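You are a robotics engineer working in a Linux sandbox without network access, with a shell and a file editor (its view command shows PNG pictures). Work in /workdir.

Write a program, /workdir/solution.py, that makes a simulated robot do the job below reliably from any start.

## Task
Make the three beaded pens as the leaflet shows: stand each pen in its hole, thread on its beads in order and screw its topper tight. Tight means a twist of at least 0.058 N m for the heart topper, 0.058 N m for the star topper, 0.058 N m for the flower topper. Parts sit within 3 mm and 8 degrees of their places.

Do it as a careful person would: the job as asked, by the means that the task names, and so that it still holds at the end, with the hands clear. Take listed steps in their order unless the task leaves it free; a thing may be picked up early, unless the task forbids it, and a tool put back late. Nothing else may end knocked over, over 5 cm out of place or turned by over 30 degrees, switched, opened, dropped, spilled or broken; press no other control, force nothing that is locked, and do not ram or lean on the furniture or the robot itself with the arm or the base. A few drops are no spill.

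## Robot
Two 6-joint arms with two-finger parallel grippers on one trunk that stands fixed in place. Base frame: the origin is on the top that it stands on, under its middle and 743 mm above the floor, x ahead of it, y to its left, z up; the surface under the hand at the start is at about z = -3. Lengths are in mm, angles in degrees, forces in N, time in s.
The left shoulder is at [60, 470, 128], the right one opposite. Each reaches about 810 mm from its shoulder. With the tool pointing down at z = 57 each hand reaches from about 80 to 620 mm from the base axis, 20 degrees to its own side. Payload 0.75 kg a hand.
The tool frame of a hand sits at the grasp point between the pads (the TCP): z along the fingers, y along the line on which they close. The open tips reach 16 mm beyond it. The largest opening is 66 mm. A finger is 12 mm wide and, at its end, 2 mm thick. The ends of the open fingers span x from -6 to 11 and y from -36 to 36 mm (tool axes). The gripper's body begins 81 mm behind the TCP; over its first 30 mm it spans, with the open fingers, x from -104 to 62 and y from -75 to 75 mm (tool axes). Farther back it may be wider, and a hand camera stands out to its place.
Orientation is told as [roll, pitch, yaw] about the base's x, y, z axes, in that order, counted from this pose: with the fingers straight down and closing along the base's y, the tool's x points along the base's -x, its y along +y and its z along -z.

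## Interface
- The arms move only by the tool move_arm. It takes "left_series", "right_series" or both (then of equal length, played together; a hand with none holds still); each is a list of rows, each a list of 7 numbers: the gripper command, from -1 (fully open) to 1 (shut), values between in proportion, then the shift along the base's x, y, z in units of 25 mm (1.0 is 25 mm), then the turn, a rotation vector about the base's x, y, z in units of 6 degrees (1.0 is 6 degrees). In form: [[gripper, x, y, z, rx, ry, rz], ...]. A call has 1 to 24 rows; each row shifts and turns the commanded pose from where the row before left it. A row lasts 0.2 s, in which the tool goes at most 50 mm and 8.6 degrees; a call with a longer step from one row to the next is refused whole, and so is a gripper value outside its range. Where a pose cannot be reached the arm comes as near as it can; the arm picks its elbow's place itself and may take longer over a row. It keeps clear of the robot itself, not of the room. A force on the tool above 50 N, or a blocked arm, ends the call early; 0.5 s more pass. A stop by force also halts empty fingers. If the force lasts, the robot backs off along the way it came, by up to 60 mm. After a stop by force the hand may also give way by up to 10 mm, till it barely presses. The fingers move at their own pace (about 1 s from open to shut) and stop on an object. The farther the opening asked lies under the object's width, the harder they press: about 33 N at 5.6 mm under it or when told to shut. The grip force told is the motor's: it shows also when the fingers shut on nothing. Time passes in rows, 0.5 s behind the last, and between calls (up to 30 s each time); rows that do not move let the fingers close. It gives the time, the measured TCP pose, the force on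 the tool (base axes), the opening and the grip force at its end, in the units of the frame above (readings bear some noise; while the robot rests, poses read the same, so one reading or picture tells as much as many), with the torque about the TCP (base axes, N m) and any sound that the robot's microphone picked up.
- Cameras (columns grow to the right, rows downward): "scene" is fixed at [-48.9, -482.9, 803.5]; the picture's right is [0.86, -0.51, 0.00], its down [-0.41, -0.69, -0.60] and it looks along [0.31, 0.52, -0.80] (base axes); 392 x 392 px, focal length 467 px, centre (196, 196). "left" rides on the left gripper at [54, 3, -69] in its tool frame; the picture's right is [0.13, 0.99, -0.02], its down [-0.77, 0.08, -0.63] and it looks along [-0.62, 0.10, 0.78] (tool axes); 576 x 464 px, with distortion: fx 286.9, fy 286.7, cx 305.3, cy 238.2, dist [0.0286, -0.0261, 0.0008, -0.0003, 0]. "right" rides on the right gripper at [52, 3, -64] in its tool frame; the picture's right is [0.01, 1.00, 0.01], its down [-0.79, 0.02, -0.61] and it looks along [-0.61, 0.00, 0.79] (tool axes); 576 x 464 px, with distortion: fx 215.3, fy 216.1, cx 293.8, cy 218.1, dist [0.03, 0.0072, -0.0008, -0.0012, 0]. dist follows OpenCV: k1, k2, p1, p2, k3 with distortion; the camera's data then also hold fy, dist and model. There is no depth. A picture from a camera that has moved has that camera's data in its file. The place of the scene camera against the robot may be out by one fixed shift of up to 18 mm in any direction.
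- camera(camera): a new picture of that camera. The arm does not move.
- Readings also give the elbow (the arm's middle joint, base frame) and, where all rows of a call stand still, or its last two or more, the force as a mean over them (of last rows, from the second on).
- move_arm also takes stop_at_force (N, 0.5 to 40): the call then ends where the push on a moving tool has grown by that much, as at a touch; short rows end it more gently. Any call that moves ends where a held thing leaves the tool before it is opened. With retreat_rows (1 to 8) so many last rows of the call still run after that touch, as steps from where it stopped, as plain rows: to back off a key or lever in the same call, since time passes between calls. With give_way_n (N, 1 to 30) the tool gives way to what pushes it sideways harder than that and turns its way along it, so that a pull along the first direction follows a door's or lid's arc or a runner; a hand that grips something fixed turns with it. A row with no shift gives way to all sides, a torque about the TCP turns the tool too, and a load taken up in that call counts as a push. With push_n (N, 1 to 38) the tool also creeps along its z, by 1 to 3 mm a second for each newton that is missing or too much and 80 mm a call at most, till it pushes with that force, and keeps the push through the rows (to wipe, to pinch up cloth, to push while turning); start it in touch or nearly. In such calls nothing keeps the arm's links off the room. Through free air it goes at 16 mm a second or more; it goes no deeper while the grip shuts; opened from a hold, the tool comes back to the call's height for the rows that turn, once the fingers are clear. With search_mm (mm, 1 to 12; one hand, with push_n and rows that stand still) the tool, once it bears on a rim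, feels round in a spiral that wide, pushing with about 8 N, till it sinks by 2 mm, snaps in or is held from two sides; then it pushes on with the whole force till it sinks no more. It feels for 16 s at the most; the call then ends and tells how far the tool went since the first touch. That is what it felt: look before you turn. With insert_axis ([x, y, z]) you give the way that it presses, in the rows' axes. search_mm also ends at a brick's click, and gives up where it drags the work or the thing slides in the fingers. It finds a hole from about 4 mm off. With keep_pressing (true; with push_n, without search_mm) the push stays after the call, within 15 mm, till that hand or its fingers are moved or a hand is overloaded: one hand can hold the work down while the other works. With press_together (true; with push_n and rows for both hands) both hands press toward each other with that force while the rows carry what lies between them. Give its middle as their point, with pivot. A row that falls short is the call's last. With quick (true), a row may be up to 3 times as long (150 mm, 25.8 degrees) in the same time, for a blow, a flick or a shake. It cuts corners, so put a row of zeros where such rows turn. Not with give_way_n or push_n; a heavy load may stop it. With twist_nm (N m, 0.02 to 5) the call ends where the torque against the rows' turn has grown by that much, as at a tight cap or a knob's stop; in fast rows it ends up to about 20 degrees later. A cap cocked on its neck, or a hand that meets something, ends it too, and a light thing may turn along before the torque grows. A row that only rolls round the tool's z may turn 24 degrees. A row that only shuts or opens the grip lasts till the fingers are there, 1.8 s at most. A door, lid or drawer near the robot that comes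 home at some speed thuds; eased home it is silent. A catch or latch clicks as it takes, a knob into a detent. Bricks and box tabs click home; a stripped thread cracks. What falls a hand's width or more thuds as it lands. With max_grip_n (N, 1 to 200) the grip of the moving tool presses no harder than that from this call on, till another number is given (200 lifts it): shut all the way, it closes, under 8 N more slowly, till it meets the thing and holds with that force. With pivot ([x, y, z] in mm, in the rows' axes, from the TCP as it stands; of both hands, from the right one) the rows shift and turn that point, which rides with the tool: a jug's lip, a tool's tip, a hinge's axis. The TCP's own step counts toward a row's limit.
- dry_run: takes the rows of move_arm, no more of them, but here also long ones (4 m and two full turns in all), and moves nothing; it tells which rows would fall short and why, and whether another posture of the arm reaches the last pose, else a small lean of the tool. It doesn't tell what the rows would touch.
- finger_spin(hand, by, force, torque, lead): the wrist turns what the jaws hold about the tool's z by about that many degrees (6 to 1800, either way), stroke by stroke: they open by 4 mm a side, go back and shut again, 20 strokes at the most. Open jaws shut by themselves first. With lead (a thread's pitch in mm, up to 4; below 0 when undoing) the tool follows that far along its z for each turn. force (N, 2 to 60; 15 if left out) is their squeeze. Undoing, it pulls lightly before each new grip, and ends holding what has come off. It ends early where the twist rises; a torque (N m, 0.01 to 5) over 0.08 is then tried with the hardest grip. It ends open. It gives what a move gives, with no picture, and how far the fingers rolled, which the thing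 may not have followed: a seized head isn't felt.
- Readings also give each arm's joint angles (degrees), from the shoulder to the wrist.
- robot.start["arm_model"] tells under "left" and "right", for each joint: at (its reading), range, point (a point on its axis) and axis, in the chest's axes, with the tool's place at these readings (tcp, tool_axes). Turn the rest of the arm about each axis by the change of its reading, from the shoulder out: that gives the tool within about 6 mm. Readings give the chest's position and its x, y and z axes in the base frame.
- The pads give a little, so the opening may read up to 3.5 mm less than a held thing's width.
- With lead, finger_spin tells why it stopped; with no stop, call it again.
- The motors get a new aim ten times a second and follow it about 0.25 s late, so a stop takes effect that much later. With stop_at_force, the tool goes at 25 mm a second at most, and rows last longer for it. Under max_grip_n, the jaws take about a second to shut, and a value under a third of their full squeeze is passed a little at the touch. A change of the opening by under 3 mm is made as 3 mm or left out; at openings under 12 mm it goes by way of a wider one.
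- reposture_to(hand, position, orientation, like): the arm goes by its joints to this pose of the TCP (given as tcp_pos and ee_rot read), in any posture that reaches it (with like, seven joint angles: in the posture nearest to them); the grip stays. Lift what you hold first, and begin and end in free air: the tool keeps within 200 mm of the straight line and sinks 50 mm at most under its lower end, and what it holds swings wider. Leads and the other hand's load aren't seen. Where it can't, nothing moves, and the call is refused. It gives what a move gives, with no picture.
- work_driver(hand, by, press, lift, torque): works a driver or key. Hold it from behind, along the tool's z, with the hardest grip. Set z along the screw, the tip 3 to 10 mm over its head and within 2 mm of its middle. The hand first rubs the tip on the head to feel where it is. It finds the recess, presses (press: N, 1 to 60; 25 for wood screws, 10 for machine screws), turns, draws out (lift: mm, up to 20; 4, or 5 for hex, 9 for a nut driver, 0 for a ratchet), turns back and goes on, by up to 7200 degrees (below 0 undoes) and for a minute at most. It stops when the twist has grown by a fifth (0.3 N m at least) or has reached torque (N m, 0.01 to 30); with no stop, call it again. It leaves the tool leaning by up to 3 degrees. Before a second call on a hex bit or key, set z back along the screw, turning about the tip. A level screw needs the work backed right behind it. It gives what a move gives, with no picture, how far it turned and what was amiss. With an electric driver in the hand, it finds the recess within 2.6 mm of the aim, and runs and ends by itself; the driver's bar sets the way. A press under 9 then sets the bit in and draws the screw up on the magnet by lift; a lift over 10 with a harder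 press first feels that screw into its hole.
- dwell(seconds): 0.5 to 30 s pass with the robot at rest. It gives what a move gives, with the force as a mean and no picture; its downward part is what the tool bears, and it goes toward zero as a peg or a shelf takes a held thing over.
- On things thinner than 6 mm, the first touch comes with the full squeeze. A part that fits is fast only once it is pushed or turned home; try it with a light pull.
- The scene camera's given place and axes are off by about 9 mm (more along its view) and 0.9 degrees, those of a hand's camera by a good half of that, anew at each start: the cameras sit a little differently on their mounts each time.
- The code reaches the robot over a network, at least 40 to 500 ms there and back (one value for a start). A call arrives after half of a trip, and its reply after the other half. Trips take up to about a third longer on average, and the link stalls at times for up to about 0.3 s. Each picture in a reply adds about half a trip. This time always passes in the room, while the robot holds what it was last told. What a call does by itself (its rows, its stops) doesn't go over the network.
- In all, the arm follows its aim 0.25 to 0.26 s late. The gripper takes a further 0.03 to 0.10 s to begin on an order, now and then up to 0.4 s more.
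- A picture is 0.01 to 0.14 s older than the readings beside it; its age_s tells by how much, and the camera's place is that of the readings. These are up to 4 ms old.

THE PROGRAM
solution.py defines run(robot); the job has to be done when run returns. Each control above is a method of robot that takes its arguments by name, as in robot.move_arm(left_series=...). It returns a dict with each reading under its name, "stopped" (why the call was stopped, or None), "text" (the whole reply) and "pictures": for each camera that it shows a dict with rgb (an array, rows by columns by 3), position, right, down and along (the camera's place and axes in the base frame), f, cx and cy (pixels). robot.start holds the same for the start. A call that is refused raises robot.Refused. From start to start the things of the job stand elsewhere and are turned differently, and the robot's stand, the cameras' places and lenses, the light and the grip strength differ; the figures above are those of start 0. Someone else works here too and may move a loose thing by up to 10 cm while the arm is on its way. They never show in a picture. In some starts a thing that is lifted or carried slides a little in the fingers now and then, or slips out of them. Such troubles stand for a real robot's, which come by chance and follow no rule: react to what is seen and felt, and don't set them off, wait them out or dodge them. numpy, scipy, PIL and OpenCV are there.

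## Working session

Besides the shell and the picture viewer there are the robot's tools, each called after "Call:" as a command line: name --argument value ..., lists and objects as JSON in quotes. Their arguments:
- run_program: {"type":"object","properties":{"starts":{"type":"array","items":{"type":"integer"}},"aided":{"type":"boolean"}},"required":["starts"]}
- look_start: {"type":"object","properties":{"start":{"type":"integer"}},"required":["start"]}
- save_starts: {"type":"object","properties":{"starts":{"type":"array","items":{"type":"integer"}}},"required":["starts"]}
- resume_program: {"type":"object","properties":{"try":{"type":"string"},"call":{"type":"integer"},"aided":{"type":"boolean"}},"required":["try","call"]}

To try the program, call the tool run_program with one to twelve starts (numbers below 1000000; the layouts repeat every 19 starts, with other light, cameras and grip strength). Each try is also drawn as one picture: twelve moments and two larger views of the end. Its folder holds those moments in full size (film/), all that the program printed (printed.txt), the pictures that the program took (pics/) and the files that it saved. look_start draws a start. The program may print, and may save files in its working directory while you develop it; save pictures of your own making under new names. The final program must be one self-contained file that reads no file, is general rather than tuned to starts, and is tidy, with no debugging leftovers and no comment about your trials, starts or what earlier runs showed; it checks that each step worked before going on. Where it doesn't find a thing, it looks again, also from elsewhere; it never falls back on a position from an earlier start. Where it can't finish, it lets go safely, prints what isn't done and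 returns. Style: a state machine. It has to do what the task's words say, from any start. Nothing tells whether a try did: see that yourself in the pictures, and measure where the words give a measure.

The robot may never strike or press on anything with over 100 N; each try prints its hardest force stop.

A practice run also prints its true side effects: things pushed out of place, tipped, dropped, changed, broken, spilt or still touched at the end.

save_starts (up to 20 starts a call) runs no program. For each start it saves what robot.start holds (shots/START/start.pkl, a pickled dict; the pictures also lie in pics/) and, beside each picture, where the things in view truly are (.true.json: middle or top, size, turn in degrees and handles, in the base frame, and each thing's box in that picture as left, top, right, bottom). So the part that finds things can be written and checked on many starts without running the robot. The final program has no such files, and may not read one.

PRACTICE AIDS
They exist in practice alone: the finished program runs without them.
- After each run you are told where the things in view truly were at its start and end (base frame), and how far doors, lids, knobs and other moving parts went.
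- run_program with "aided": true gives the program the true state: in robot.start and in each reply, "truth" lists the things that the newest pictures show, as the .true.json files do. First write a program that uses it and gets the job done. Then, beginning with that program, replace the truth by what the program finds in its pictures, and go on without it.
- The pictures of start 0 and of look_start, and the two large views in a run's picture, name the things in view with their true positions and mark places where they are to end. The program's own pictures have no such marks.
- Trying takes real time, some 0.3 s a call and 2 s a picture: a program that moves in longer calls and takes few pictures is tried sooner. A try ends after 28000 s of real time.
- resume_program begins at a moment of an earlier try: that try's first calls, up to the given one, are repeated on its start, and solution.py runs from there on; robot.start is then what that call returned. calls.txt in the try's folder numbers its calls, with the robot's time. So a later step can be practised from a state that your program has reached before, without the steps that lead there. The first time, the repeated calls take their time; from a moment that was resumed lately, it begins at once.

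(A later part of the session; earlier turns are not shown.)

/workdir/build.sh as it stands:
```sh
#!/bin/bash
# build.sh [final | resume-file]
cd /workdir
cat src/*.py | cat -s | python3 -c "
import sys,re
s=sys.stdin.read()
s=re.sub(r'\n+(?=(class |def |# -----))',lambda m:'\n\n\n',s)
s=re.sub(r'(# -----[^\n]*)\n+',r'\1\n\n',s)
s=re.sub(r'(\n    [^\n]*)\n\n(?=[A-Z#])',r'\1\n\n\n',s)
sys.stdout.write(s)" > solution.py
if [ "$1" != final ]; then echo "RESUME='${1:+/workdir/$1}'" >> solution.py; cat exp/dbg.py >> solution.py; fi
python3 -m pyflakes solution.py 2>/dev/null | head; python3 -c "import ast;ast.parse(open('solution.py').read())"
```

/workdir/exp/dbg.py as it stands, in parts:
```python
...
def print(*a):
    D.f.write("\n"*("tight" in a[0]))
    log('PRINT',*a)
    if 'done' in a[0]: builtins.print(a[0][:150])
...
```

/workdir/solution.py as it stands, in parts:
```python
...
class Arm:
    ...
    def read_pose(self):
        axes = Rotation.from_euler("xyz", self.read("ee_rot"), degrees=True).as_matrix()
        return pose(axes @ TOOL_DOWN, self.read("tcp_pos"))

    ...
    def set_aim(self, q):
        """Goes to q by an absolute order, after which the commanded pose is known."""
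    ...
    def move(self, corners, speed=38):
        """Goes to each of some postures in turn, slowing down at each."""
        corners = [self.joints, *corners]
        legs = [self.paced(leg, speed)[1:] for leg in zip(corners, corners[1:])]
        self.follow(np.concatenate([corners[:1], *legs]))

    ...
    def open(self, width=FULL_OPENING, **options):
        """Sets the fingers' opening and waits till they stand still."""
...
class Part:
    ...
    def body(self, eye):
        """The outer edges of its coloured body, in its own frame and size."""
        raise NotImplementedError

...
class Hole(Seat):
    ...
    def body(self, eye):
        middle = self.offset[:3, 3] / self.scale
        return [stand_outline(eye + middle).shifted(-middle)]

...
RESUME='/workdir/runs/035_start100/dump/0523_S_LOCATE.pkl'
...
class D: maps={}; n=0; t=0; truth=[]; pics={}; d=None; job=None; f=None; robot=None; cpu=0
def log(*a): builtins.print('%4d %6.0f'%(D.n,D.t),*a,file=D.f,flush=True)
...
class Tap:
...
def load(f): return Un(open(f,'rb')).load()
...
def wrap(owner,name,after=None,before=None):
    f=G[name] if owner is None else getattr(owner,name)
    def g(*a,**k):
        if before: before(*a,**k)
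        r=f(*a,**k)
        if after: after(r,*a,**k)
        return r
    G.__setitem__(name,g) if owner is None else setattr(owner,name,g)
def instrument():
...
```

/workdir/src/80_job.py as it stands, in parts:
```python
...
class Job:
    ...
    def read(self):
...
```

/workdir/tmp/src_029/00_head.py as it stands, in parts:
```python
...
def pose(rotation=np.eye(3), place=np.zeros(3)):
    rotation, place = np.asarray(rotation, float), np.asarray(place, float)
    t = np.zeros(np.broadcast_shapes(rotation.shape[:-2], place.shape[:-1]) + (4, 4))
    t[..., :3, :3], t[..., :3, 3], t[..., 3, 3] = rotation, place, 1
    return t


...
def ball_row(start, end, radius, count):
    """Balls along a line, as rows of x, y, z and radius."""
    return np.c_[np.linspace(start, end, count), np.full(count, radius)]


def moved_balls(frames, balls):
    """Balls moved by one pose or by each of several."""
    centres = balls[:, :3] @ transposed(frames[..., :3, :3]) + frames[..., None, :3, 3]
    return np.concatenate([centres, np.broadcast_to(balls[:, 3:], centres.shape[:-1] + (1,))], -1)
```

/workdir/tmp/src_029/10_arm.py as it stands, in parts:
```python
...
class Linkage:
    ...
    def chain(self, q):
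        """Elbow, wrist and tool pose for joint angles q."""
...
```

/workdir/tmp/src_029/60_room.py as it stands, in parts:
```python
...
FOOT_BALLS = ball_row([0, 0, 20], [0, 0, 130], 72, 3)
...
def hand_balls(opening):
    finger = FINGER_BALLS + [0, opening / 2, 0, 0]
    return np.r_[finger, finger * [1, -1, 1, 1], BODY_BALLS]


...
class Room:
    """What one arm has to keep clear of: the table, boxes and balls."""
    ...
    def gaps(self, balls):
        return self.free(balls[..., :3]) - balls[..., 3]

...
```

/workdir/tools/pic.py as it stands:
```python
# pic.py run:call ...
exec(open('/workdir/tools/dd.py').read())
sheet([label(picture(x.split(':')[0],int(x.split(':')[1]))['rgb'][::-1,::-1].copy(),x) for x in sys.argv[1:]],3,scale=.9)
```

```bash
cd /workdir && cat src/50_parts.py
```

```text
# --------------------------------------------------------------------------- the parts

def best_views(views, point, count):
    """A few of the views that show the surroundings of a point: sharp ones, from different sides."""
    around = point + np.r_[12 * ring(6), [[0, 0, 0]]]
    worth = np.array([view.arm.clarity * view.sees(around).mean() ** 3 / view.grain(point) for view in views])
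    sides = unit([view.place - point for view in views])
    chosen = []
    while len(chosen) < count and worth.max() > 0.01:
        best = worth.argmax()
        chosen.append(views[best])
        worth = worth * np.minimum(0.2 + angle_between(sides, sides[best]) / (40 * DEG), 1)
        worth[best] = 0
    return chosen


def scattered(frames, by):
    return np.concatenate([shifted(frames, step) for step in [np.zeros(3), *(by * ring(6))]])


def no_doubt(frames):
    return 0.0


class Hold(NamedTuple):
    """Ways to pinch a part at one point."""

    point: np.ndarray
    closings: np.ndarray    # lines on which the fingers may close
    width: float
    costs: np.ndarray
    leeway: float = 4.6     # how much higher they may grip


class Part:
    """A loose part. The z axis of its frame points up once it is fitted."""

    BALLS = np.zeros((0, 4))    # its rough shape
    MIDDLE = 0.0                # height of the middle of its coloured body
    LYING = 0.0                 # height of its axis where it lies on a surface
    SPREAD = np.zeros(6)        # how far a first guess at its frame may be off
    BULK = 17.0                 # rough radius of its coloured body
    LIKELY, POSSIBLE = 0.48, 0.43   # the least scores at which it counts as found: by its outline, and with more to go by
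    STAYED = 0.35               # the least score at which it counts as still in the fingers
    FOLD = 1                    # how often its body looks the same in a turn about its y axis
    ENTRY = 0.0                 # height of the end that meets its seat
    PUSHED, ENOUGH = 0.0, 0.0   # how far it is led onto its seat, and from how far on it may be let go
    HALTS = ()                  # depths on that way at which the hand feels whether it is jammed
    PLAY, SLANT = 0.0, 0.0      # how far off the seat's line and direction it may be there
    WATCHED, WATCHED_FROM = (), 0   # heights over that end to watch meanwhile, and the elevation to do so from
    GRIP = 200                  # the most squeeze in N with which it is carried

    def __init__(self, colour, scale):
        self.colour, self.scale, self.frame = colour, scale, None
        self.fitted_in = None   # the seat that it is on
        self.last_seen, self.mistaken = None, []    # where it was, and where only something like it seems to be

    def __str__(self):
        return f"{self.colour} {type(self).__name__.lower()}"

    @property
    def axis(self):
        return self.frame[:3, 2]

    @property
    def middle(self):
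        return self.at(self.MIDDLE)

    def at(self, height, frame=None):
        return apply(self.frame if frame is None else frame, EZ * height * self.scale)

    def balls(self, frame=None):
        return moved_balls(self.frame if frame is None else frame, self.BALLS * self.scale)

    def body(self, eye):
        """The outer edges of its coloured body, in its own frame and size."""
        raise NotImplementedError

    def metal(self, eye):
        """The outer edges of its metal piece."""
        return []

    def details(self, eye):
        """Further edges that help a close fit."""
        return []

    def marks(self, eye):
        """The edges by which it is recognised."""
        return self.body(eye)

    def outline(self, frames, view, pieces=None):
        eye = eye_in(frames, self.scale, view)
        edges = [edge for piece in pieces or (self.body, self.metal, self.details) for edge in piece(eye)]
        return Outline.joined(edges).placed(frames, self.scale)

    def nudged(self, frames, values):
        """Frames shifted, and turned about the part's middle."""
        middle = pose(place=EZ * self.MIDDLE * self.scale)
        return nudged(frames @ middle, values) @ inverse(middle)

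    def resting(self, spot):
        """The ways in which it may rest with its middle over a spot of a surface."""
        axes = about(2, np.arange(0, 360, 15) * DEG) @ about(0, 90 * DEG)
        return pose(axes, spot + (EZ * self.LYING - axes[..., 2] * self.MIDDLE) * self.scale)

    def propped(self, spot):
        """The rarer ways: on an edge, or leaning on something."""
        return self.resting(spot + 5 * EZ)

    def set_on(self, axes, spot):
        """Frames with some axes in which it touches a surface, its middle over a spot of it."""
        frames = pose(axes, -axes[..., 2] * self.MIDDLE * self.scale)
        return shifted(frames, spot - EZ * np.min(self.balls(frames) @ [0, 0, 1, -1], -1, keepdims=True))

    def holds(self):
        """The ways to pinch it as it lies."""
        raise NotImplementedError

    def ways_up(self):
        """The frames that describe it equally well."""
        return [self.frame]

    def laid_flat(self):
        """Its axes after the least turn with which it rests on a level surface."""
        raise NotImplementedError

    def axis_seen(self, views):
        """Whether the views show which way it points."""
        return self.match(self.frame, views, 1.3, self.metal) > 0.42

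    def aspect(self, toward):
        """How poorly a camera in each of some directions would show how it lies."""
        return rising(50)(toward)

    def seated(self, seat):
        """The frames that it may have on a seat."""
        raise NotImplementedError

    def squared(self, hold):
        """Its frame in the tool's once the pads have pressed it straight."""
        return hold

    def lose(self):
        self.last_seen = self.last_seen if self.frame is None else self.middle
        self.frame = self.fitted_in = None

    def match(self, frames, views, step=1.3, piece=None):
        """For each of some frames, how well the views show it, or one piece of it, there; 0 to 1."""
        total, count = 0.0, 0.0
        for view in views:
            points, outward, seen, paints = self.outline(frames, view, [piece or self.marks])
            offset = outward * max(step, 1.7 * view.grain(points.reshape(-1, 3)[0]))
            inner, outer = view.colours(view.project(points - offset)), view.colours(view.project(points + offset))
            score = view.likeness(inner, paints) * (0.2 + 0.8 * ramp(contrast(inner, outer), 0.08, 0.12))
            score = score * (1 - 0.6 * view.likeness(outer, paints) * (paints > PAINT["white"]))
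            visible = view.sees(points)
            total = total + np.sum(seen * np.where(visible, score, 0.1), -1)
            count = count + np.sum(seen * np.where(visible, 1, 0.3), -1)
        return total / np.maximum(count, 1)

    def traced(self, frame, view):
        """How much of the body's outline a view shows in any colour, for gloss may pale its paint."""
        edges = self.outline(frame, view, [self.body])
        return Fit([view], lambda *_: Outline.of(*edges[:3]), [1], [1.5]).share

    def distinct(self, frames, count):
        """The first few frames that differ clearly from each other."""
        balls, chosen, left = self.balls(frames), [], np.arange(len(frames))
        while len(left) and len(chosen) < count:
            chosen.append(left[0])
            left = left[norm(balls[left] - balls[left[0]]).max(-1) > 6]
        return frames[chosen]

    def search(self, frames, views, spread, doubt=no_doubt):
        """The frames near some first guesses that suit the body best, by a narrowing random search."""
        rng = np.random.default_rng(0)
        frames = self.distinct(frames[np.argsort(doubt(frames) - self.match(frames, views, 2.2))], 6)
        for narrowing in 0.62 ** np.arange(5):
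            steps = rng.normal(size=(len(frames), 30, 6)) * spread * narrowing
            steps[:, 0] = 0
            tried = self.nudged(np.repeat(frames, 30, 0), steps.reshape(-1, 6))
            scores = (self.match(tried, views, max(2.2 * narrowing, 0.9)) - doubt(tried)).reshape(-1, 30)
            frames = tried[np.arange(len(frames)) * 30 + scores.argmax(1)][np.argsort(-scores.max(1))]
        return self.distinct(frames, 2)

    def fitted(self, frame, views, spread, pieces=None):
        """A frame after a fit to the edges, and how well it then suits the views."""
        fit = Fit(views, lambda values, view: self.outline(self.nudged(frame, values), view, pieces),
                  spread, (3, 2, 1.5))
        frame = self.nudged(frame, fit.values)
        return frame, float(np.sqrt(fit.share * self.match(frame, views)))

    def righted(self, frame, views):
        """Of the frames in which the body looks the same, the one that suits the rest of the part."""
        twins = self.nudged(frame, np.outer(np.arange(self.FOLD), [0, 0, 0, 0, 2 * np.pi / self.FOLD, 0]))
        places = [self.outline(twin, views[0], [self.metal]).points.mean(0) for twin in twins]
        return twins[np.argmax([self.match(twin, best_views(views, place, 5), 1.3, self.metal)
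                                for twin, place in zip(twins, places)])]

    def found(self, guesses, views):
        """Its frame near some first guesses, and how well that suits the views."""
        close = best_views(views, self.at(self.MIDDLE, guesses[0]), 4)
        if not close:
            return guesses[0], 0.0
        frame, score = max((self.fitted(frame, close, self.SPREAD, [self.body])
                            for frame in self.search(guesses, close, self.SPREAD)), key=lambda result: result[1])
        return self.fitted(self.righted(frame, views), close, self.SPREAD) if score > 0.3 else (frame, score)

    def refound(self, views, spread, guesses=None, doubt=no_doubt):
        """Its frame after a small move, and how well that suits the views. doubt tells what speaks against frames."""
        stayed = self.fitted(self.frame, views, spread)
        starts = self.search(self.frame[None] if guesses is None else guesses, views, spread, doubt)
        return max([stayed, *(self.fitted(frame, views, spread) for frame in starts)],
                   key=lambda result: result[1] - doubt(result[0]) + 0.02 * (result is stayed))


class Seat(Part):
    """Something on which other parts are fitted."""

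    MOUTH = 0.0             # height at which they meet it
    WOBBLE = np.zeros(6)    # how far it moves at a touch

    def put(self, frame):
        """Sets its frame, and the frames of what goes with it."""
        raise NotImplementedError

    def swayed(self):
        """The frames into which a touch may have brought it."""
        raise NotImplementedError

    def doubt(self, frames):
        """What speaks against some frames."""
        return 0.0

    def track(self, views, guesses=None):
        frame, score = self.refound(views, self.WOBBLE, self.swayed() if guesses is None else guesses, self.doubt)
        if score < self.POSSIBLE:
            raise SeatLost(f"the {self} is not where it was")
        self.put(frame)


class Hole(Seat):
    """A hole of the stand, as a pen's seat. The frame lies in its mouth and moves with the stand."""

    DEPTH, MOUTH, POSSIBLE = 36.0, 0.0, 0.48
    WOBBLE = np.array([2, 2, 1e-6, 1e-6, 1e-6, 0.02])
    BALLS = ball_row(-100 * EY, 100 * EY, 0, 3)

    def __init__(self, kit, index):
        self.kit, self.offset = kit, pose(place=EY * (1 - index) * HOLE_PITCH * kit.scale)
        self.colour, self.scale, self.beads = "any", kit.scale, []

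    def __str__(self):
        return "stand"

    @property
    def frame(self):
        return self.kit.frame @ self.offset

    def put(self, frame):
        self.kit.frame = frame @ inverse(self.offset)

    def body(self, eye):
        middle = self.offset[:3, 3] / self.scale
        return [stand_outline(eye + middle).shifted(-middle)]

    def swayed(self):
        return self.nudged(self.frame, np.random.default_rng(0).normal(size=(60, 6)) * self.WOBBLE
                           * np.linspace(0, 2, 60)[:, None])

    def carried_off(self, views):
        """The likeliest frames after the stand has been moved a long way."""
        steps = np.array(list(itertools.product(range(-110, 111, 5), range(-112, 113, 7), [0])))
        sets = [self.frame @ pose(about(2, angle * DEG), steps) for angle in range(-45, 46, 3)]
        scores = np.concatenate([self.match(frames, views, 4.5) for frames in sets])
        return np.concatenate(sets)[np.argsort(-scores)[:30]]


class Pen(Seat):
    """The frame lies at the writing tip. A standing pen is the seat of its beads and its topper."""

    CONE, BARREL, COLLAR, LENGTH = 11.0, 79.0, 82.0, 142.3      # heights at which its pieces end
    RADIUS, ROD_RADIUS = 6.0, 1.5
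    MIDDLE, LYING, CRADLED, FOLD = 45.0, RADIUS, 15.0, 2
    SPREAD = np.array([3, 3, 14, 0.08, 0.08, 1e-6])
    BALLS = np.r_[[[0, 0, 3, 3]], ball_row(13 * EZ, 77 * EZ, RADIUS, 12), ball_row(85 * EZ, 141 * EZ, 1.8, 12)]
    PUSHED, ENOUGH, PLAY, SLANT = 23.0, 15.0, 4.0, 3 * DEG
    WATCHED, WATCHED_FROM = (3, 15, 30, 45), 28
    MOUTH, WOBBLE = LENGTH, np.array([1, 1, 0.1, 0.02, 0.02, 1e-6])
    LEAN = 4 * DEG      # the most that its hole allows

    def __init__(self, colour, scale):
        super().__init__(colour, scale)
        self.beads = []

    def bead_height(self, level):
        return self.COLLAR + Bead.HEIGHT * (level + 0.5)

    def riding(self, height):
        """The frame of something on the rod."""
        return self.frame @ pose(place=EZ * height * self.scale)

    def put(self, frame):
        self.frame = frame
        for level, bead in enumerate(self.beads):
            bead.frame = self.riding(self.bead_height(level))

    def seated(self, hole):
        leans = np.array(list(itertools.product(np.linspace(-3, 3, 11) * DEG, repeat=2)))
        half = pose(place=-EZ * Hole.DEPTH / 2 * self.scale)
        return hole.frame @ half @ pose(turn(np.c_[leans, 0 * leans[:, 0]])) @ half

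    def swayed(self):
        return self.seated(self.fitted_in)

    def doubt(self, frames):
        return 0.1 * np.maximum(angle_between(frames[..., :3, 2], self.fitted_in.axis) - self.LEAN, 0) / DEG

    def cradle_balls(self):
        """Balls round the two cradles that it lies in."""
        side = unit(np.cross(self.axis, EZ))
        return np.concatenate([ball_row(self.at(height) - EZ * drop - 7 * side, self.at(height) - EZ * drop + 7 * side, 4.5, 3)
                               for height in (20.5, 72) for drop in (2, 9)])

    def body(self, eye):
        near = dot(ring(12), unit(eye * [1, 1, 0])) > 0.4
        foot = Hole.DEPTH if self.fitted_in else self.CONE
        barrel = flanks(eye, np.linspace(foot + 2, self.BARREL - 3, 12), self.RADIUS, self.colour)
        grazed = (unit(eye - barrel.points)[..., 2] > 0.8) & bool(self.fitted_in)
        edges = [barrel._replace(paints=np.where(grazed, PAINT["any"], barrel.paints)),
                 circle(eye, self.CONE * EZ, self.RADIUS, 12, -99 * EZ, self.colour).only(near & (not self.fitted_in)),
                 circle(eye, self.BARREL * EZ, self.RADIUS, 12, 99 * EZ, self.colour).only(near & (not self.beads))]
        for level, bead in enumerate(self.beads):
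            edge = bead.body(eye - self.bead_height(level) * EZ)[0]
            free = (np.abs(edge.outward[..., 2]) < 0.5) | (edge.outward[..., 2] > 0) & (bead is self.beads[-1])
            edges.append(edge.shifted(self.bead_height(level) * EZ).only(free))
        return edges

    def metal(self, eye):
        bare = self.bead_height(len(self.beads) - 0.5) + 2
        return [flanks(eye, np.arange(self.LENGTH - 1, bare, -2.5), self.ROD_RADIUS)]

    def details(self, eye):
        from_above = unit(eye - self.COLLAR * EZ)[..., 2] > 0.6
        far = dot(ring(24), unit(eye * [1, 1, 0])) < 0.1
        return [circle(eye, self.COLLAR * EZ, self.RADIUS, 24).only(from_above & far & (not self.beads))]

    def marks(self, eye):
        """Once it stands, the rod tells most about its lean."""
        return self.body(eye) + self.metal(eye) * bool(self.fitted_in)

    def holds(self):
        rolls = np.array([0, -20, 20]) * DEG
        closings = turn(np.outer(rolls, self.axis)) @ unit(np.cross(self.axis, EZ))
        return [Hold(self.at(height), closings, 2 * self.RADIUS * self.scale, 2 * np.abs(rolls) + cost)
                for height, cost in ((54, 0), (48, 0.3), (62, 0.3), (70, 1), (77, 2), (38, 2), (28, 2), (16, 2))]

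    def laid_flat(self):
        return swing(self.axis, across(self.axis + 1e-3 * EX, EZ)) @ self.frame[:3, :3]

    def squared(self, hold):
        return turned(hold, swing(hold[:3, 2], across(hold[:3, 2], EY)), PINCH)

    def resting(self, spot):
        return np.r_[super().resting(spot), super().resting(spot + EZ * (self.CRADLED - self.LYING) * self.scale)]

    def propped(self, spot):
        headings, tilts = np.array(list(itertools.product(range(0, 360, 12), (60, 72, 82, 98, 108)))).T * DEG
        return scattered(self.set_on(about(2, headings) @ about(0, tilts), spot), 8)


class Bead(Part):
    """The frame lies in the middle."""

    RADIUS, HEIGHT, WIDTH = 9.85, 18.0, 19.0
    LYING, BULK, LIKELY, POSSIBLE = 9.2, RADIUS, 0.64, 0.52
    SPREAD = np.array([3, 3, 3, 1e-6, 1e-6, 1e-6])
    BALLS = np.array([[0, 0, 0, RADIUS]])
    ENTRY, PUSHED, ENOUGH, PLAY, SLANT = -HEIGHT / 2, 12.0, 7.0, 3.8, 9 * DEG
    HALTS, WATCHED, WATCHED_FROM = (5.5,), (-30, -12, -1, 3, 9), 38

    def body(self, eye):
        toward, near = unit(eye), self.RADIUS / np.maximum(norm(eye), 20)[..., None]
        side = unit(np.cross(toward, [0.53, 0.31, 0.79]))
        spokes = ring(28)[:, :1] * side + ring(28)[:, 1:2] * np.cross(toward, side)
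        outward = toward * near + spokes * np.sqrt(1 - near ** 2)
        return [Outline.of(self.RADIUS * outward, outward, True, self.colour)]

    def resting(self, spot):
        return pose(place=spot + EZ * self.LYING * self.scale)[None]

    def holds(self):
        level = ring(16)[:8] @ about(2, np.arctan2(self.axis[1], self.axis[0])).T
        closings = unit(np.concatenate([level + rise * EZ for rise in (0, -0.25, 0.25)]))
        closings = closings[np.abs(closings @ self.axis) < 0.4]
        return [Hold(self.middle, closings, self.WIDTH * self.scale,
                     3 * np.abs(closings @ self.axis) + 2 * np.abs(closings[:, 2]))]

    def ways_up(self):
        return [self.frame, self.frame @ pose(about(0, np.pi))]

    def laid_flat(self):
        return self.frame[:3, :3]

    def bore_evidence(self, middle, bores, views):
        """How strongly the views speak for a dark mouth at the ends of each of some bores, or against it.

        The near side of a mouth counts most, for its far wall may be lit.
        """
        side = unit(np.cross(bores, [0.53, 0.31, 0.79]))
        spokes = ring(12)[:, :1] * side[:, None] + ring(12)[:, 1:2] * np.cross(bores, side)[:, None]
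        total = np.zeros(len(bores))
        for view in views:
            toward = unit(view.place - middle)
            ends = (bores * np.sign(bores @ toward)[:, None])[:, None]
            within, around = (middle + self.scale * (height * ends + radius * spokes)
                              for height, radius in ((9.0, 2.5), (8.9, 4.0)))
            dark, light = (norm(view.colours(view.project(points))) for points in (within, around))
            darkness = np.tanh(4 - 4 * dark / np.maximum(light, 0.02))
            seen = ramp(unit(around - middle) @ toward, 0.25, 0.2) * view.sees(around) * view.sees(within)
            weights = 1.6 * seen * ramp(spokes @ toward, 0, 1.33)
            total += np.mean(weights * (darkness - 0.2), 1) * ramp(np.abs(bores @ toward), 0.25, 0.2)
        return total

    def axis_seen(self, views):
        return self.bore_evidence(self.middle, self.axis[None], views)[0] > 0.45

    def aspect(self, toward):
        return 0.6 * rising(45)(toward) + 3 * np.maximum(0.75 - np.abs(toward @ self.axis), 0)

    def seated(self, pen):
        return pen.riding(np.arange(pen.bead_height(len(pen.beads)), pen.LENGTH + 10, 3)[:, None])

    def found(self, guesses, views):
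        frame, score = super().found(guesses, views)
        evidence = self.bore_evidence(frame[:3, 3], frame[None, :3, 2], best_views(views, frame[:3, 3], 8))[0]
        return frame, score + 0.2 * np.clip(evidence, 0, 1) - 0.06

    def refound(self, views, spread, guesses=None, doubt=no_doubt):
        """Its bore is taken to lie as before unless the views clearly say otherwise."""
        frame, score = super().refound(views, spread, guesses, doubt)
        bores = np.r_[[EZ], dome(1500)] @ self.frame[:3, :3].T
        evidence = self.bore_evidence(frame[:3, 3], bores, views) - 0.5 * angle_between(bores, self.axis)
        bore = self.axis
        if evidence.max() > max(evidence[0], 0.1) + 0.15:
            bore = np.exp(evidence / 0.03) * (bores @ bores[evidence.argmax()] > 0.95) @ bores
        return pose(swing(self.axis, bore) @ self.frame[:3, :3], frame[:3, 3]), score

    def righted(self, frame, views):
        """On a level surface it stands on an end, or else its bore leans far."""
        middle, bores = frame[:3, 3], dome(1500)
        evidence = self.bore_evidence(middle, bores, best_views(views, middle, 8))
        agreement = bores @ bores[evidence.argmax()]
        bore = unit(np.exp(evidence / 0.05) * agreement * (np.abs(agreement) > 0.95) @ bores)
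        return pose(swing(EZ, EZ if bore[2] > 0.96 else bore), middle)


def heart_shape():
    t = np.linspace(0, 2 * np.pi, 40, endpoint=False)
    t = t + 0.38 * np.sin(2 * t) * np.abs(np.cos(t))
    rise = 13 * np.cos(t) - 5 * np.cos(2 * t) - 2 * np.cos(3 * t) - np.cos(4 * t)
    return np.c_[13.6 * np.sin(t) ** 3, 0 * t, 22.9 + 0.85 * rise]


def star_shape():
    corners = ring(10)[:, [1, 2, 0]] * np.resize([14.8, 7.5], (10, 1)) + 21 * EZ
    return np.linspace(corners, np.roll(corners, -1, 0), 4, endpoint=False, axis=1).reshape(-1, 3)


def flower_shape():
    petals = 8.9 + 4.45 * np.abs(np.cos(np.arange(48) * np.pi / 8))
    return ring(48)[:, [1, 2, 0]] * petals[:, None] + 22.5 * EZ


class Topper(Part):
    """The frame lies in the socket's mouth; its y axis is at right angles to the faces."""

    SOCKET, SOCKET_RADIUS, LYING = 8.5, 5.4, 6.0
    SPREAD = np.array([2.5, 2.5, 2.5, 0.2, 0.15, 0.15])
    PUSHED, ENOUGH, PLAY, SLANT = 6.0, 2.2, 2.2, 5 * DEG
    WATCHED, WATCHED_FROM = (-3, 3, 10), 18
    RESTS, SEATED = 4.0, 5.0    # how far the rod is in the socket before the thread takes, and at the end
    # By colour: name, the face's outline, its middle and fold, and half the thickness.
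    KINDS = {"red": ("heart", heart_shape(), 22.0, 1, 5.85),
             "yellow": ("star", star_shape(), 21.0, 5, 5.4),
             "orange": ("flower", flower_shape(), 22.5, 6, 5.4)}

    def __init__(self, colour, scale):
        super().__init__(colour, scale)
        self.name, self.corners, self.MIDDLE, self.FOLD, self.half_thickness = self.KINDS[colour]
        following = np.roll(self.corners, -1, 0)
        self.edge, self.tangents = (self.corners + following) / 2, unit(following - self.corners)
        self.normals = np.cross(self.tangents, EY)
        spokes = self.corners - self.MIDDLE * EZ
        self.bearings, self.reaches = np.arctan2(spokes[:, 0], spokes[:, 2]), norm(spokes)
        rim_balls = self.corners[::4] - 5 * unit(spokes[::4])
        self.BALLS = np.r_[ball_row(5.5 * EZ, self.MIDDLE * EZ, 5.8, 3), np.c_[rim_balls, [5.5] * len(rim_balls)]]

    def __str__(self):
        return f"{self.name} topper"

    def passes(self, eye, points):
        """Whether the camera's rays through points pass the body by."""
        rays = eye - points
        slope = rays / np.where(np.abs(rays[..., 1:2]) < 1, 1, rays[..., 1:2])
        free = True
        for y in np.linspace(-1, 1, 4) * self.half_thickness:
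            spot = points + slope * (y - points[..., 1:2]) - self.MIDDLE * EZ
            reach = np.interp(np.arctan2(spot[..., 0], spot[..., 2]), self.bearings, self.reaches, period=2 * np.pi)
            free = free & (np.hypot(spot[..., 0], spot[..., 2]) > reach)
        return free

    def body(self, eye):
        turned_to = dot(self.normals, eye - self.edge) > 0
        face = np.where(turned_to == (eye[..., 1] > 0), -1, 1)[..., None] * EY
        points = self.edge + face * self.half_thickness
        ends = ((turned_to != np.roll(turned_to, 1, -1)) & (self.reaches > 11) & (self.corners[:, 2] > 12)
                & (np.abs(unit(eye)[..., 1]) < 0.75))
        return [rim(eye, points, self.tangents, self.normals + face,
                    self.passes(eye, points + 0.8 * self.normals), self.colour),
                rim(eye, self.corners, EY, self.normals + np.roll(self.normals, 1, 0), ends, self.colour)]

    def metal(self, eye):
        mouth = (dot(ring(12), eye) > 0) != (eye[..., 2] < 0)
        edges = [flanks(eye, np.linspace(1, self.SOCKET - 1.5, 4), self.SOCKET_RADIUS, "brass"),
                 circle(eye, 0, self.SOCKET_RADIUS, 12, -EZ, "brass").only(mouth)]
        return [edge.only(self.passes(eye, edge.points)) for edge in edges]

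    def details(self, eye):
        points = self.edge + np.sign(eye[..., 1:2]) * EY * self.half_thickness
        seen = (dot(self.normals, unit(eye - self.edge)) > 0.25) & (np.abs(unit(eye)[..., 1]) > 0.3)
        return [rim(eye, points, self.tangents, self.normals, seen)]

    def resting(self, spot):
        return scattered(np.r_[super().resting(spot), pose(about(2, np.arange(0, 180, 20) * DEG), spot)], 3.5)

    def propped(self, spot):
        headings, tilts, rolls = np.array(list(itertools.product(
            range(0, 360, 24), (0, 45), range(0, 360 // self.FOLD, 24)))).T * DEG
        return scattered(self.set_on(about(2, headings) @ about(0, tilts) @ about(1, rolls + np.pi / 2), spot), 4)

    def holds(self):
        holds = [Hold(self.at(self.MIDDLE + 1), self.frame[None, :3, 1], 2 * self.LYING * self.scale, np.zeros(1), 10.0)]
        corners = np.r_[self.corners, np.outer(np.linspace(-1, 1, 7), self.SOCKET_RADIUS * EX)]
        for slant, distance in itertools.product(np.arange(-75, 91, 15) * DEG, (-4.5, 0, 4.5)):
            chord = pose(about(1, slant), self.MIDDLE * EZ) @ pose(place=distance * EZ)
            along, _, aside = apply(inverse(chord), corners).T
            along, aside = along[np.abs(aside) < 9], aside[np.abs(aside) < 9]
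            touches = [aside[np.abs(along - end) < 0.25] for end in (along.min(), along.max())]
            off_line = max(max(touch.min(), -touch.max(), 0) for touch in touches)
            if off_line < 2.8:
                point = apply(self.frame, apply(chord, EX * (along.min() + along.max()) / 2) * self.scale)
                holds.append(Hold(point, (self.frame @ chord)[None, :3, 0], np.ptp(along) * self.scale,
                                  np.full(1, (2.0 if slant else 0.5) + 0.6 * off_line)))
        return [hold for hold in holds if abs(hold.closings[0, 2]) < 0.6]

    def seated(self, pen):
        return pen.riding(pen.LENGTH - self.RESTS) @ pose(about(2, np.arange(0, 180, 10) * DEG))

    def laid_flat(self):
        face = self.frame[:3, 1]
        return swing(self.axis if self.axis[2] > 0.8 else face * np.copysign(1, face[2]), EZ) @ self.frame[:3, :3]

    def squared(self, hold):
        face = hold[:3, 1]
        return turned(hold, swing(face, EY * face[1] if abs(face[1]) > 0.7 else across(face, EY)), PINCH)
```

```bash
cd /workdir && head -16 runs/045_start100/joints.txt | python3 -c "
import sys,json,numpy as np
np.set_printoptions(suppress=True,precision=1,linewidth=200)
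for l in sys.stdin:
    r=json.loads(l); print(r[:3],np.array(r[4]),np.array(r[5]),np.array(r[8])-np.array(r[5]))
"
```

```text
[660, 'left', 11] [ 101.5  -11.   142.2   23.6   78.1 -149.4] [ 111.2  -32.7  129.3    9.3   90.8 -129.2] [ 0.2 -0.4 -0.7  0.1 -0.3 -0.4]
[663, 'left', 12] [ 111.3  -33.1  128.9    9.3   90.5 -129.5] [ 122.6  -16.1  139.2   13.    77.6 -152.4] [-0.1 -0.1  0.1 -0.  -0.1 -0.2]
[666, 'left', 44] [ 122.5  -16.1  139.3   12.9   77.4 -152.6] [171.6 -20.5 143.  -15.2  77.1 147.7] [ -41.4    3.7   -3.2   23.7    0.  -252.9]
[668, 'left', 12] [ 130.2  -16.8  139.8    8.6   77.1 -105.2] [ 102.1  -41.7  134.3   11.5   90.9 -108. ] [ 25.8  22.    7.1  -1.4 -15.5  14.2]
[671, 'left', 20] [ 102.2  -41.   134.8   11.6   90.7 -108.1] [ 137.7  -14.2  141.3    4.    64.3 -164.3] [-0.1  0.2 -0.1  0.1  0.1 -0. ]
[673, 'left', 19] [ 137.6  -14.1  141.2    4.    64.4 -164.3] [  85.4   -3.   144.5   29.4   79.9 -155.9] [ 21.9  -4.4  -1.7 -10.6  -6.4  -3.3]
[680, 'left', 100] [  86.    -4.   144.1   29.1   79.4 -156. ] [-151.8   10.2  139.8  -27.2   86.4  164.9] [ 0.3 -9.6 -5.8 -2.  13.3 -7. ]
[681, 'left', 11] [-151.4    0.6  134.   -29.2   99.7  157.9] [-159.4  -16.5  141.8  -22.1   84.5  148.8] [  0.5  -3.7 -10.1  -1.5  12.   -5.1]
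[686, 'left', 107] [-158.9  -20.1  131.8  -23.6   96.4  143.8] [ 133.9   -2.8  133.6    5.8   72.5 -168.9] [ 4.6 -5.5 -8.4 -0.6 12.8  5.5]
[689, 'left', 19] [ 134.2   -3.6  132.9    5.7   72.9 -168.6] [  79.8    9.9  139.9   29.8   85.6 -163.5] [-0.   0.1 -0.  -0.1 -0.1  0.1]
[693, 'left', 61] [  79.7   10.1  139.9   29.7   85.5 -163.4] [165.1   7.3 128.9  -9.   79.  169.7] [-22.7  -4.8   0.5  10.2   9.  -88.3]
[695, 'left', 41] [142.4   2.5 129.4   1.3  88.   81.4] [ 126.7   -4.3  135.4    9.1   71.4 -162.8] [ -3.4 -21.4   4.9  -5.3  -2.5 -12. ]
[698, 'left', 18] [ 126.5   -5.3  135.7    8.9   71.2 -163.2] [  71.9  -22.   140.5   23.2   89.8 -144.2] [-0.2 -0.1  0.2  0.2 -0.   0.1]
[703, 'left', 89] [  71.6  -22.1  140.7   23.4   89.8 -144.1] [-135.9   -6.2  137.7  -22.5   92.1  157.5] [-0.3 -2.2 -2.2 -0.5  4.1 -1.9]
[708, 'left', 99] [-136.2   -8.4  135.6  -23.    96.2  155.6] [ 117.2   -3.6  133.8   15.8   82.7 -159.4] [ 0.4 -2.3 -1.5 -0.1  3.2  1.3]
[711, 'left', 12] [ 117.4   -4.3  133.2   15.7   83.3 -159.2] [ 133.9   -2.8  133.6    5.9   72.5 -168.9] [-0.   0.1  0.2 -0.1 -0.2 -0. ]
```

```bash
cd /workdir && ls runs/045_start100/dump | head -12; cat > exp/r100b.py <<'EOF'
def run(robot):
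    D.f=open('log.txt','w'); D.jf=open('joints.txt','w'); instrument()
    D.n=659; D.robot=Tap(robot); D.job,D.d=load(RESUME); job=D.job; job.body.reading=robot.start
    for a in job.arms: a.aim,a.aim_known,a.grip=a.read_pose(),False,-1.0
    a=job.arms[0]
    def show(r,body,name,**k):
        rep=body.reading
        t=rep['text']
        log(name,'stopped',rep['stopped'],[k for k in rep if k[:4] not in('left','righ')],np.degrees(a.joints))
        log('\n'.join(l for l in t.split('\n') if l[:4] not in('left','righ','ches'))[:900])
    wrap(Body,'order',show)
    R=np.radians
    a.set_aim(R([111.2,-32.7,129.3,9.3,90.8,-129.2]))
    a.move([R([122.6,-16.1,139.2,13.,77.6,-152.4])])
    a.move([R([171.6,-20.5,143.,-15.2,77.1,147.7])])
    a.set_aim(R([111.2,-32.7,129.3,9.3,90.8,-129.2]))
    a.move([R([137.7,-14.2,141.3,4.,64.3,-164.3])])
    a.move([R([85.4,-3.,144.5,29.4,79.9,-155.9])])
EOF
./build.sh runs/035_start100/dump/0523_S_LOCATE.pkl; cat exp/r100b.py >> solution.py
```

```text
0659_S_SEEK.pkl
0666_S_RECOVER.pkl
0666_S_SEEK.pkl
0680_S_LOCATE.pkl
0680_S_RECOVER.pkl
0681_S_LOCATE.pkl
0681_S_RECOVER.pkl
0690_refound_pink_bead.pkl
0693_S_LOCATE.pkl
0693_S_RECOVER.pkl
0699_refound_pink_bead.pkl
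0703_S_LOCATE.pkl
```

Call:
resume_program --try "034_start100" --call 659 --aided true

```text
start 100: the program ran to its end; ended at 1406 s after 7 calls; force stops 0; side effects: none; picture: runs/046_start100/film.png
truly, at the start (base frame, mm): pink pen middle [303.0, 277.0, 18.0], turned -85.0 degrees; white bead middle [374.0, -265.0, 1.0], turned 176.0 degrees; red bead middle [470.0, -162.0, 13.0], turned 64.0 degrees; pink bead middle [164.0, -3.0, 1.0], turned 1.0 degrees; purple pen middle [308.0, 223.0, 18.0], turned -85.0 degrees; blue bead middle [214.0, -42.0, 1.0], turned 77.0 degrees; white bead middle [408.0, -55.0, 13.0], turned 1.0 degrees; purple bead middle [293.0, -208.0, 13.0], turned -2.0 degrees; teal pen middle [298.0, 332.0, 18.0], turned -85.0 degrees; yellow bead middle [424.0, 15.0, 13.0], turned -148.0 degrees; teal bead middle [235.0, -166.0, 1.0], turned -170.0 degrees; white bead middle [299.0, -114.0, 13.0], turned 141.0 degrees; heart topper middle [284.0, 70.0, 10.0], turned 26.0 degrees; star topper middle [233.0, 155.0, 10.0], turned -161.0 degrees; flower topper middle [145.0, -32.0, -2.0], turned 31.0 degrees; pen stand middle [350.0, 69.0, 25.0], turned -85.0 degrees
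truly, at the end (base frame, mm): pink pen middle [341.0, 145.0, 83.0], turned 107.0 degrees; white bead middle [354.0, 7.0, 141.0], turned 144.0 degrees; red bead middle [338.0, 146.0, 122.0], turned -21.0 degrees; pink bead middle [-60.0, 382.0, 1.0], turned -176.0 degrees; purple pen middle [348.0, 75.0, 83.0], turned 110.0 degrees; blue bead middle [348.0, 75.0, 104.0], turned 106.0 degrees; white bead middle [337.0, 147.0, 104.0], turned -80.0 degrees; purple bead middle [347.0, 76.0, 141.0], turned -157.0 degrees; teal pen middle [354.0, 5.0, 83.0], turned -78.0 degrees; yellow bead middle [354.0, 6.0, 104.0], turned -89.0 degrees; teal bead middle [353.0, 6.0, 122.0], turned -74.0 degrees; white bead middle [347.0, 75.0, 122.0], turned 149.0 degrees; heart topper middle [284.0, 71.0, 10.0], turned 26.0 degrees; star topper middle [233.0, 155.0, 10.0], turned -161.0 degrees; flower topper middle [145.0, -32.0, -2.0], turned 31.0 degrees; blue towel middle [472.0, -409.0, 16.0], its own corners [[384.0, -365.0, -6.0], [463.0, -503.0, -6.0], [415.0, -501.0, 29.0], [568.0, -273.0, -6.0]], 25% lying open
```

```bash
cd /workdir && cat runs/046_start100/log.txt
```

```text
 660   1392 reposture_to stopped None ['stopped', 'text', 't', 'chest position', 'chest axes', 'truth', 'pictures'] [ 110.8  -31.7  129.7    9.5   90.6 -129.4]
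 660   1392 t: 1391.6
 661   1395 move_arm stopped None ['stopped', 'text', 't', 'chest position', 'chest axes', 'truth', 'pictures'] [ 122.4  -16.1  139.2   13.    77.7 -152.3]
 661   1395 t: 1394.6
 662   1397 move_arm stopped None ['stopped', 'text', 't', 'chest position', 'chest axes', 'truth', 'pictures'] [ 130.3  -16.8  139.8    8.2   77.4 -104.3]
 662   1397 t: 1396.9
 663   1398 move_arm stopped None ['stopped', 'text', 't', 'chest position', 'chest axes', 'truth', 'pictures'] [ 130.3  -16.7  139.8    8.2   77.4 -104.3]
 663   1398 t: 1397.9
 664   1399 reposture_to stopped None ['stopped', 'text', 't', 'chest position', 'chest axes', 'truth', 'pictures'] [ 111.7  -31.8  129.7    9.    90.4 -128.7]
 664   1399 t: 1399.3
 665   1403 move_arm stopped None ['stopped', 'text', 't', 'chest position', 'chest axes', 'truth', 'pictures'] [ 137.6  -13.9  141.2    4.2   64.3 -164.4]
 665   1403 t: 1403.0
 666   1405 move_arm stopped None ['stopped', 'text', 't', 'chest position', 'chest axes', 'truth', 'pictures'] [ 110.8   -8.3  143.    17.3   72.1 -159.8]
 666   1405 t: 1405.4
```

```bash
cd /workdir && cat tools/dd.py | head -30; cat > tmp/t.py <<'EOF'
exec(open('tools/dd.py').read())
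job,_=load('runs/035_start100/dump/0523_S_LOCATE.pkl')
a=job.arms[0]
B=[[130.3,-16.8,139.8,8.2,77.4,-104.3],[110.8,-8.3,143,17.3,72.1,-159.8],[142.4,2.5,129.4,1.3,88,81.4],[107.3,-7.4,142.8,18.8,73.5,-159.2],[-151.4,0.6,134.,-29.2,99.7,157.9],[-158.9,-20.1,131.8,-23.6,96.4,143.8],[-136.2,-8.4,135.6,-23.,96.2,155.6]]
REF=[[171.6,-20.5,143.,-15.2,77.1,147.7],[-151.8,10.2,139.8,-27.2,86.4,164.9],[-159.4,-16.5,141.8,-22.1,84.5,148.8],[165.1,7.3,128.9,-9.,79.,169.7],[-135.9,-6.2,137.7,-22.5,92.1,157.5],[171.,2.2,130.4,-14.1,81.2,-17.4],[166.1,10.8,124.1,-10.3,92.2,170.4]]
OK=[[122.6,-16.1,139.2,13.,77.6,-152.4],[137.7,-14.2,141.3,4.,64.3,-164.3],[85.4,-3.,144.5,29.4,79.9,-155.9],[133.9,-2.8,133.6,5.9,72.5,-168.9],[79.8,9.9,139.9,29.8,85.6,-163.5],[71.9,-22.,140.5,23.2,89.8,-144.2],[63.1,6.9,141.4,28.4,87.4,-163.5],[109.3,-6.9,137.6,19.7,80.6,-154.4]]
foot=Room(balls=[moved_balls(pose(place=a.links.shoulder*[1,1,0]),FOOT_BALLS)])
for n,S in (('blocked',B),('refused',REF),('ok',OK)):
  for q in S:
    q=np.radians(q)-a.offsets
    el,wr,t=a.links.chain(q)
    b=moved_balls(t,hand_balls(66))
    up=Room(balls=[ball_row(a.links.shoulder,el,30,12)])
    g=foot.gaps(b)
    print(n,np.degrees(q),'foot %.0f'%g.min(),b[g.argmin()],'upper %.0f'%up.gaps(b).min(), t[:3,3])
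EOF
python3 tmp/t.py
```

```text
exec(open('/workdir/tools/dev.py').read())
_s=open('/workdir/exp/dbg.py').read(); exec(_s[:_s.index('def run(robot)')]); del print
def dumps(run,pat='refound*',lo=0,hi=9999):
    return [f for f in sorted(glob.glob('/workdir/runs/%s/dump/*_%s.pkl'%(run,pat))) if lo<=int(os.path.basename(f)[:4])<=hi]
def show(part,frame,v,size=None,px=220,text='',centre=None,dots=True):
    c=part.at(part.MIDDLE,frame) if centre is None else centre
    size=(size or {'Pen':190,'Bead':45,'Topper':70,'Hole':260}[type(part).__name__])/v.grain(c)
    im=draw(v,part.outline(frame,v),size,px/size,centre=c,show=dots)
    return label(im,text)
def picture(run,n):
    r='/workdir/runs/'+run
    C=[int(l.split()[0]) for l in open(r+'/calls.txt') if 'camera' in l]; P=sorted((p for p in os.listdir(r+'/pics') if p.endswith('png') and int(p.split('_')[0])),key=lambda p:int(p.split('_')[0]))
    m=dict(zip(C[::-1],P[::-1])); f=r+'/pics/'+m[max(c for c in m if c<=n)]
    d=json.load(open(f[:-4]+'.json')); d['rgb']=cv2.imread(f)[:,:,::-1].copy(); d['side']=f.split('_')[-1][:-4]; return d
blocked [ 128.3  -17.   140.    14.    78.5 -104.7] foot 39 [-29.4 380.4 186.5  28. ] upper 74 [-70.6 381.1  88.3]
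blocked [ 108.8   -8.5  143.2   23.1   73.2 -160.2] foot 45 [ -8.4 363.4  86.6  10.5] upper 78 [-57.8 356.9  57.2]
blocked [140.4   2.3 129.6   7.1  89.1  81. ] foot 58 [-52.1 403.2  85.9   1.3] upper 102 [-82.7 384.1  75.8]
blocked [ 105.3   -7.6  143.    24.6   74.6 -159.6] foot 44 [ -5.9 362.9  88.6  10.5] upper 80 [-54.9 353.8  59.3]
blocked [-153.4    0.4  134.2  -23.4  100.8  157.5] foot 35 [-51.3 474.1 120.6   4.5] upper 77 [-84.2 455.2 115.4]
blocked [-160.9  -20.3  132.   -17.8   97.5  143.4] foot 42 [-54.6 472.5 153.    3.4] upper inf [-88.8 457.6 154. ]
blocked [-138.2   -8.6  135.8  -17.2   97.3  155.2] foot 25 [-30.7 515.  122.7   4.5] upper 67 [-67.3 505.3 117.2]
refused [169.6 -20.7 143.2  -9.4  78.2 147.3] foot 25 [-47.3 455.4 136.   11.5] upper 67 [-65.5 414.6  84.3]
refused [-153.8   10.   140.   -21.4   87.5  164.5] foot 19 [-35.4 475.4  62.9   5.6] upper 71 [-65.8 450.8  53.2]
refused [-161.4  -16.7  142.   -16.3   85.6  148.4] foot 17 [-37.8 485.5 132.   10.5] upper 59 [-69.4 454.7  94.6]
refused [163.1   7.1 129.1  -3.2  80.1 169.3] foot inf [-108.2  441.5   32.5    1.3] upper inf [-114.6  405.6   41.5]
refused [-137.9   -6.4  137.9  -16.7   93.2  157.1] foot 23 [-27.3 506.2  92.    1.3] upper 66 [-64.2 505.   98.7]
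refused [169.    2.  130.6  -8.3  82.3 -17.8] foot inf [-107.   374.1   45.1    1.3] upper inf [-109.3  408.1   60.8]
refused [164.1  10.6 124.3  -4.5  93.3 170. ] foot inf [-98.2 442.3  61.4   1.3] upper 98 [-106.7  406.3   67.9]
ok [ 120.6  -16.3  139.4   18.8   78.7 -152.8] foot 48 [-21.8 367.1 137.1  11.5] upper 90 [-73.6 368.2  92.5]
ok [ 135.7  -14.4  141.5    9.8   65.4 -164.7] foot 39 [-58.6 412.5 195.8  36. ] upper 82 [-90.9 366.   59.9]
ok [  83.4   -3.2  144.7   35.2   81.  -156.3] foot 30 [ 53.9 340.8 123.6  28. ] upper 72 [-38.9 335.1  71.6]
ok [ 131.9   -3.   133.8   11.7   73.6 -169.3] foot 72 [-75.6 374.3 200.5  36. ] upper 89 [-96.5 353.9  56.2]
ok [  77.8    9.7  140.1   35.6   86.7 -163.9] foot 49 [ 20.1 345.9  87.6  10.5] upper 88 [-26.9 322.6  63.3]
ok [  69.9  -22.2  140.7   29.    90.9 -144.6] foot 31 [ 40.6 363.7 163.5  10.5] upper inf [ 10.1 324.9 133.5]
ok [  61.1    6.7  141.6   34.2   88.5 -163.9] foot 39 [ 56.3 350.8  97.1  10.5] upper 81 [ 16.9 316.   72.9]
ok [ 107.3   -7.1  137.8   25.5   81.7 -154.8] foot 57 [-14.  351.  126.4  11.5] upper 98 [-67.3 347.5  83.8]
```

```bash
cd /workdir && python3 tools/pic.py 045_start100:662 045_start100:664 045_start100:670 045_start100:690
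```

```text
(no output)
```

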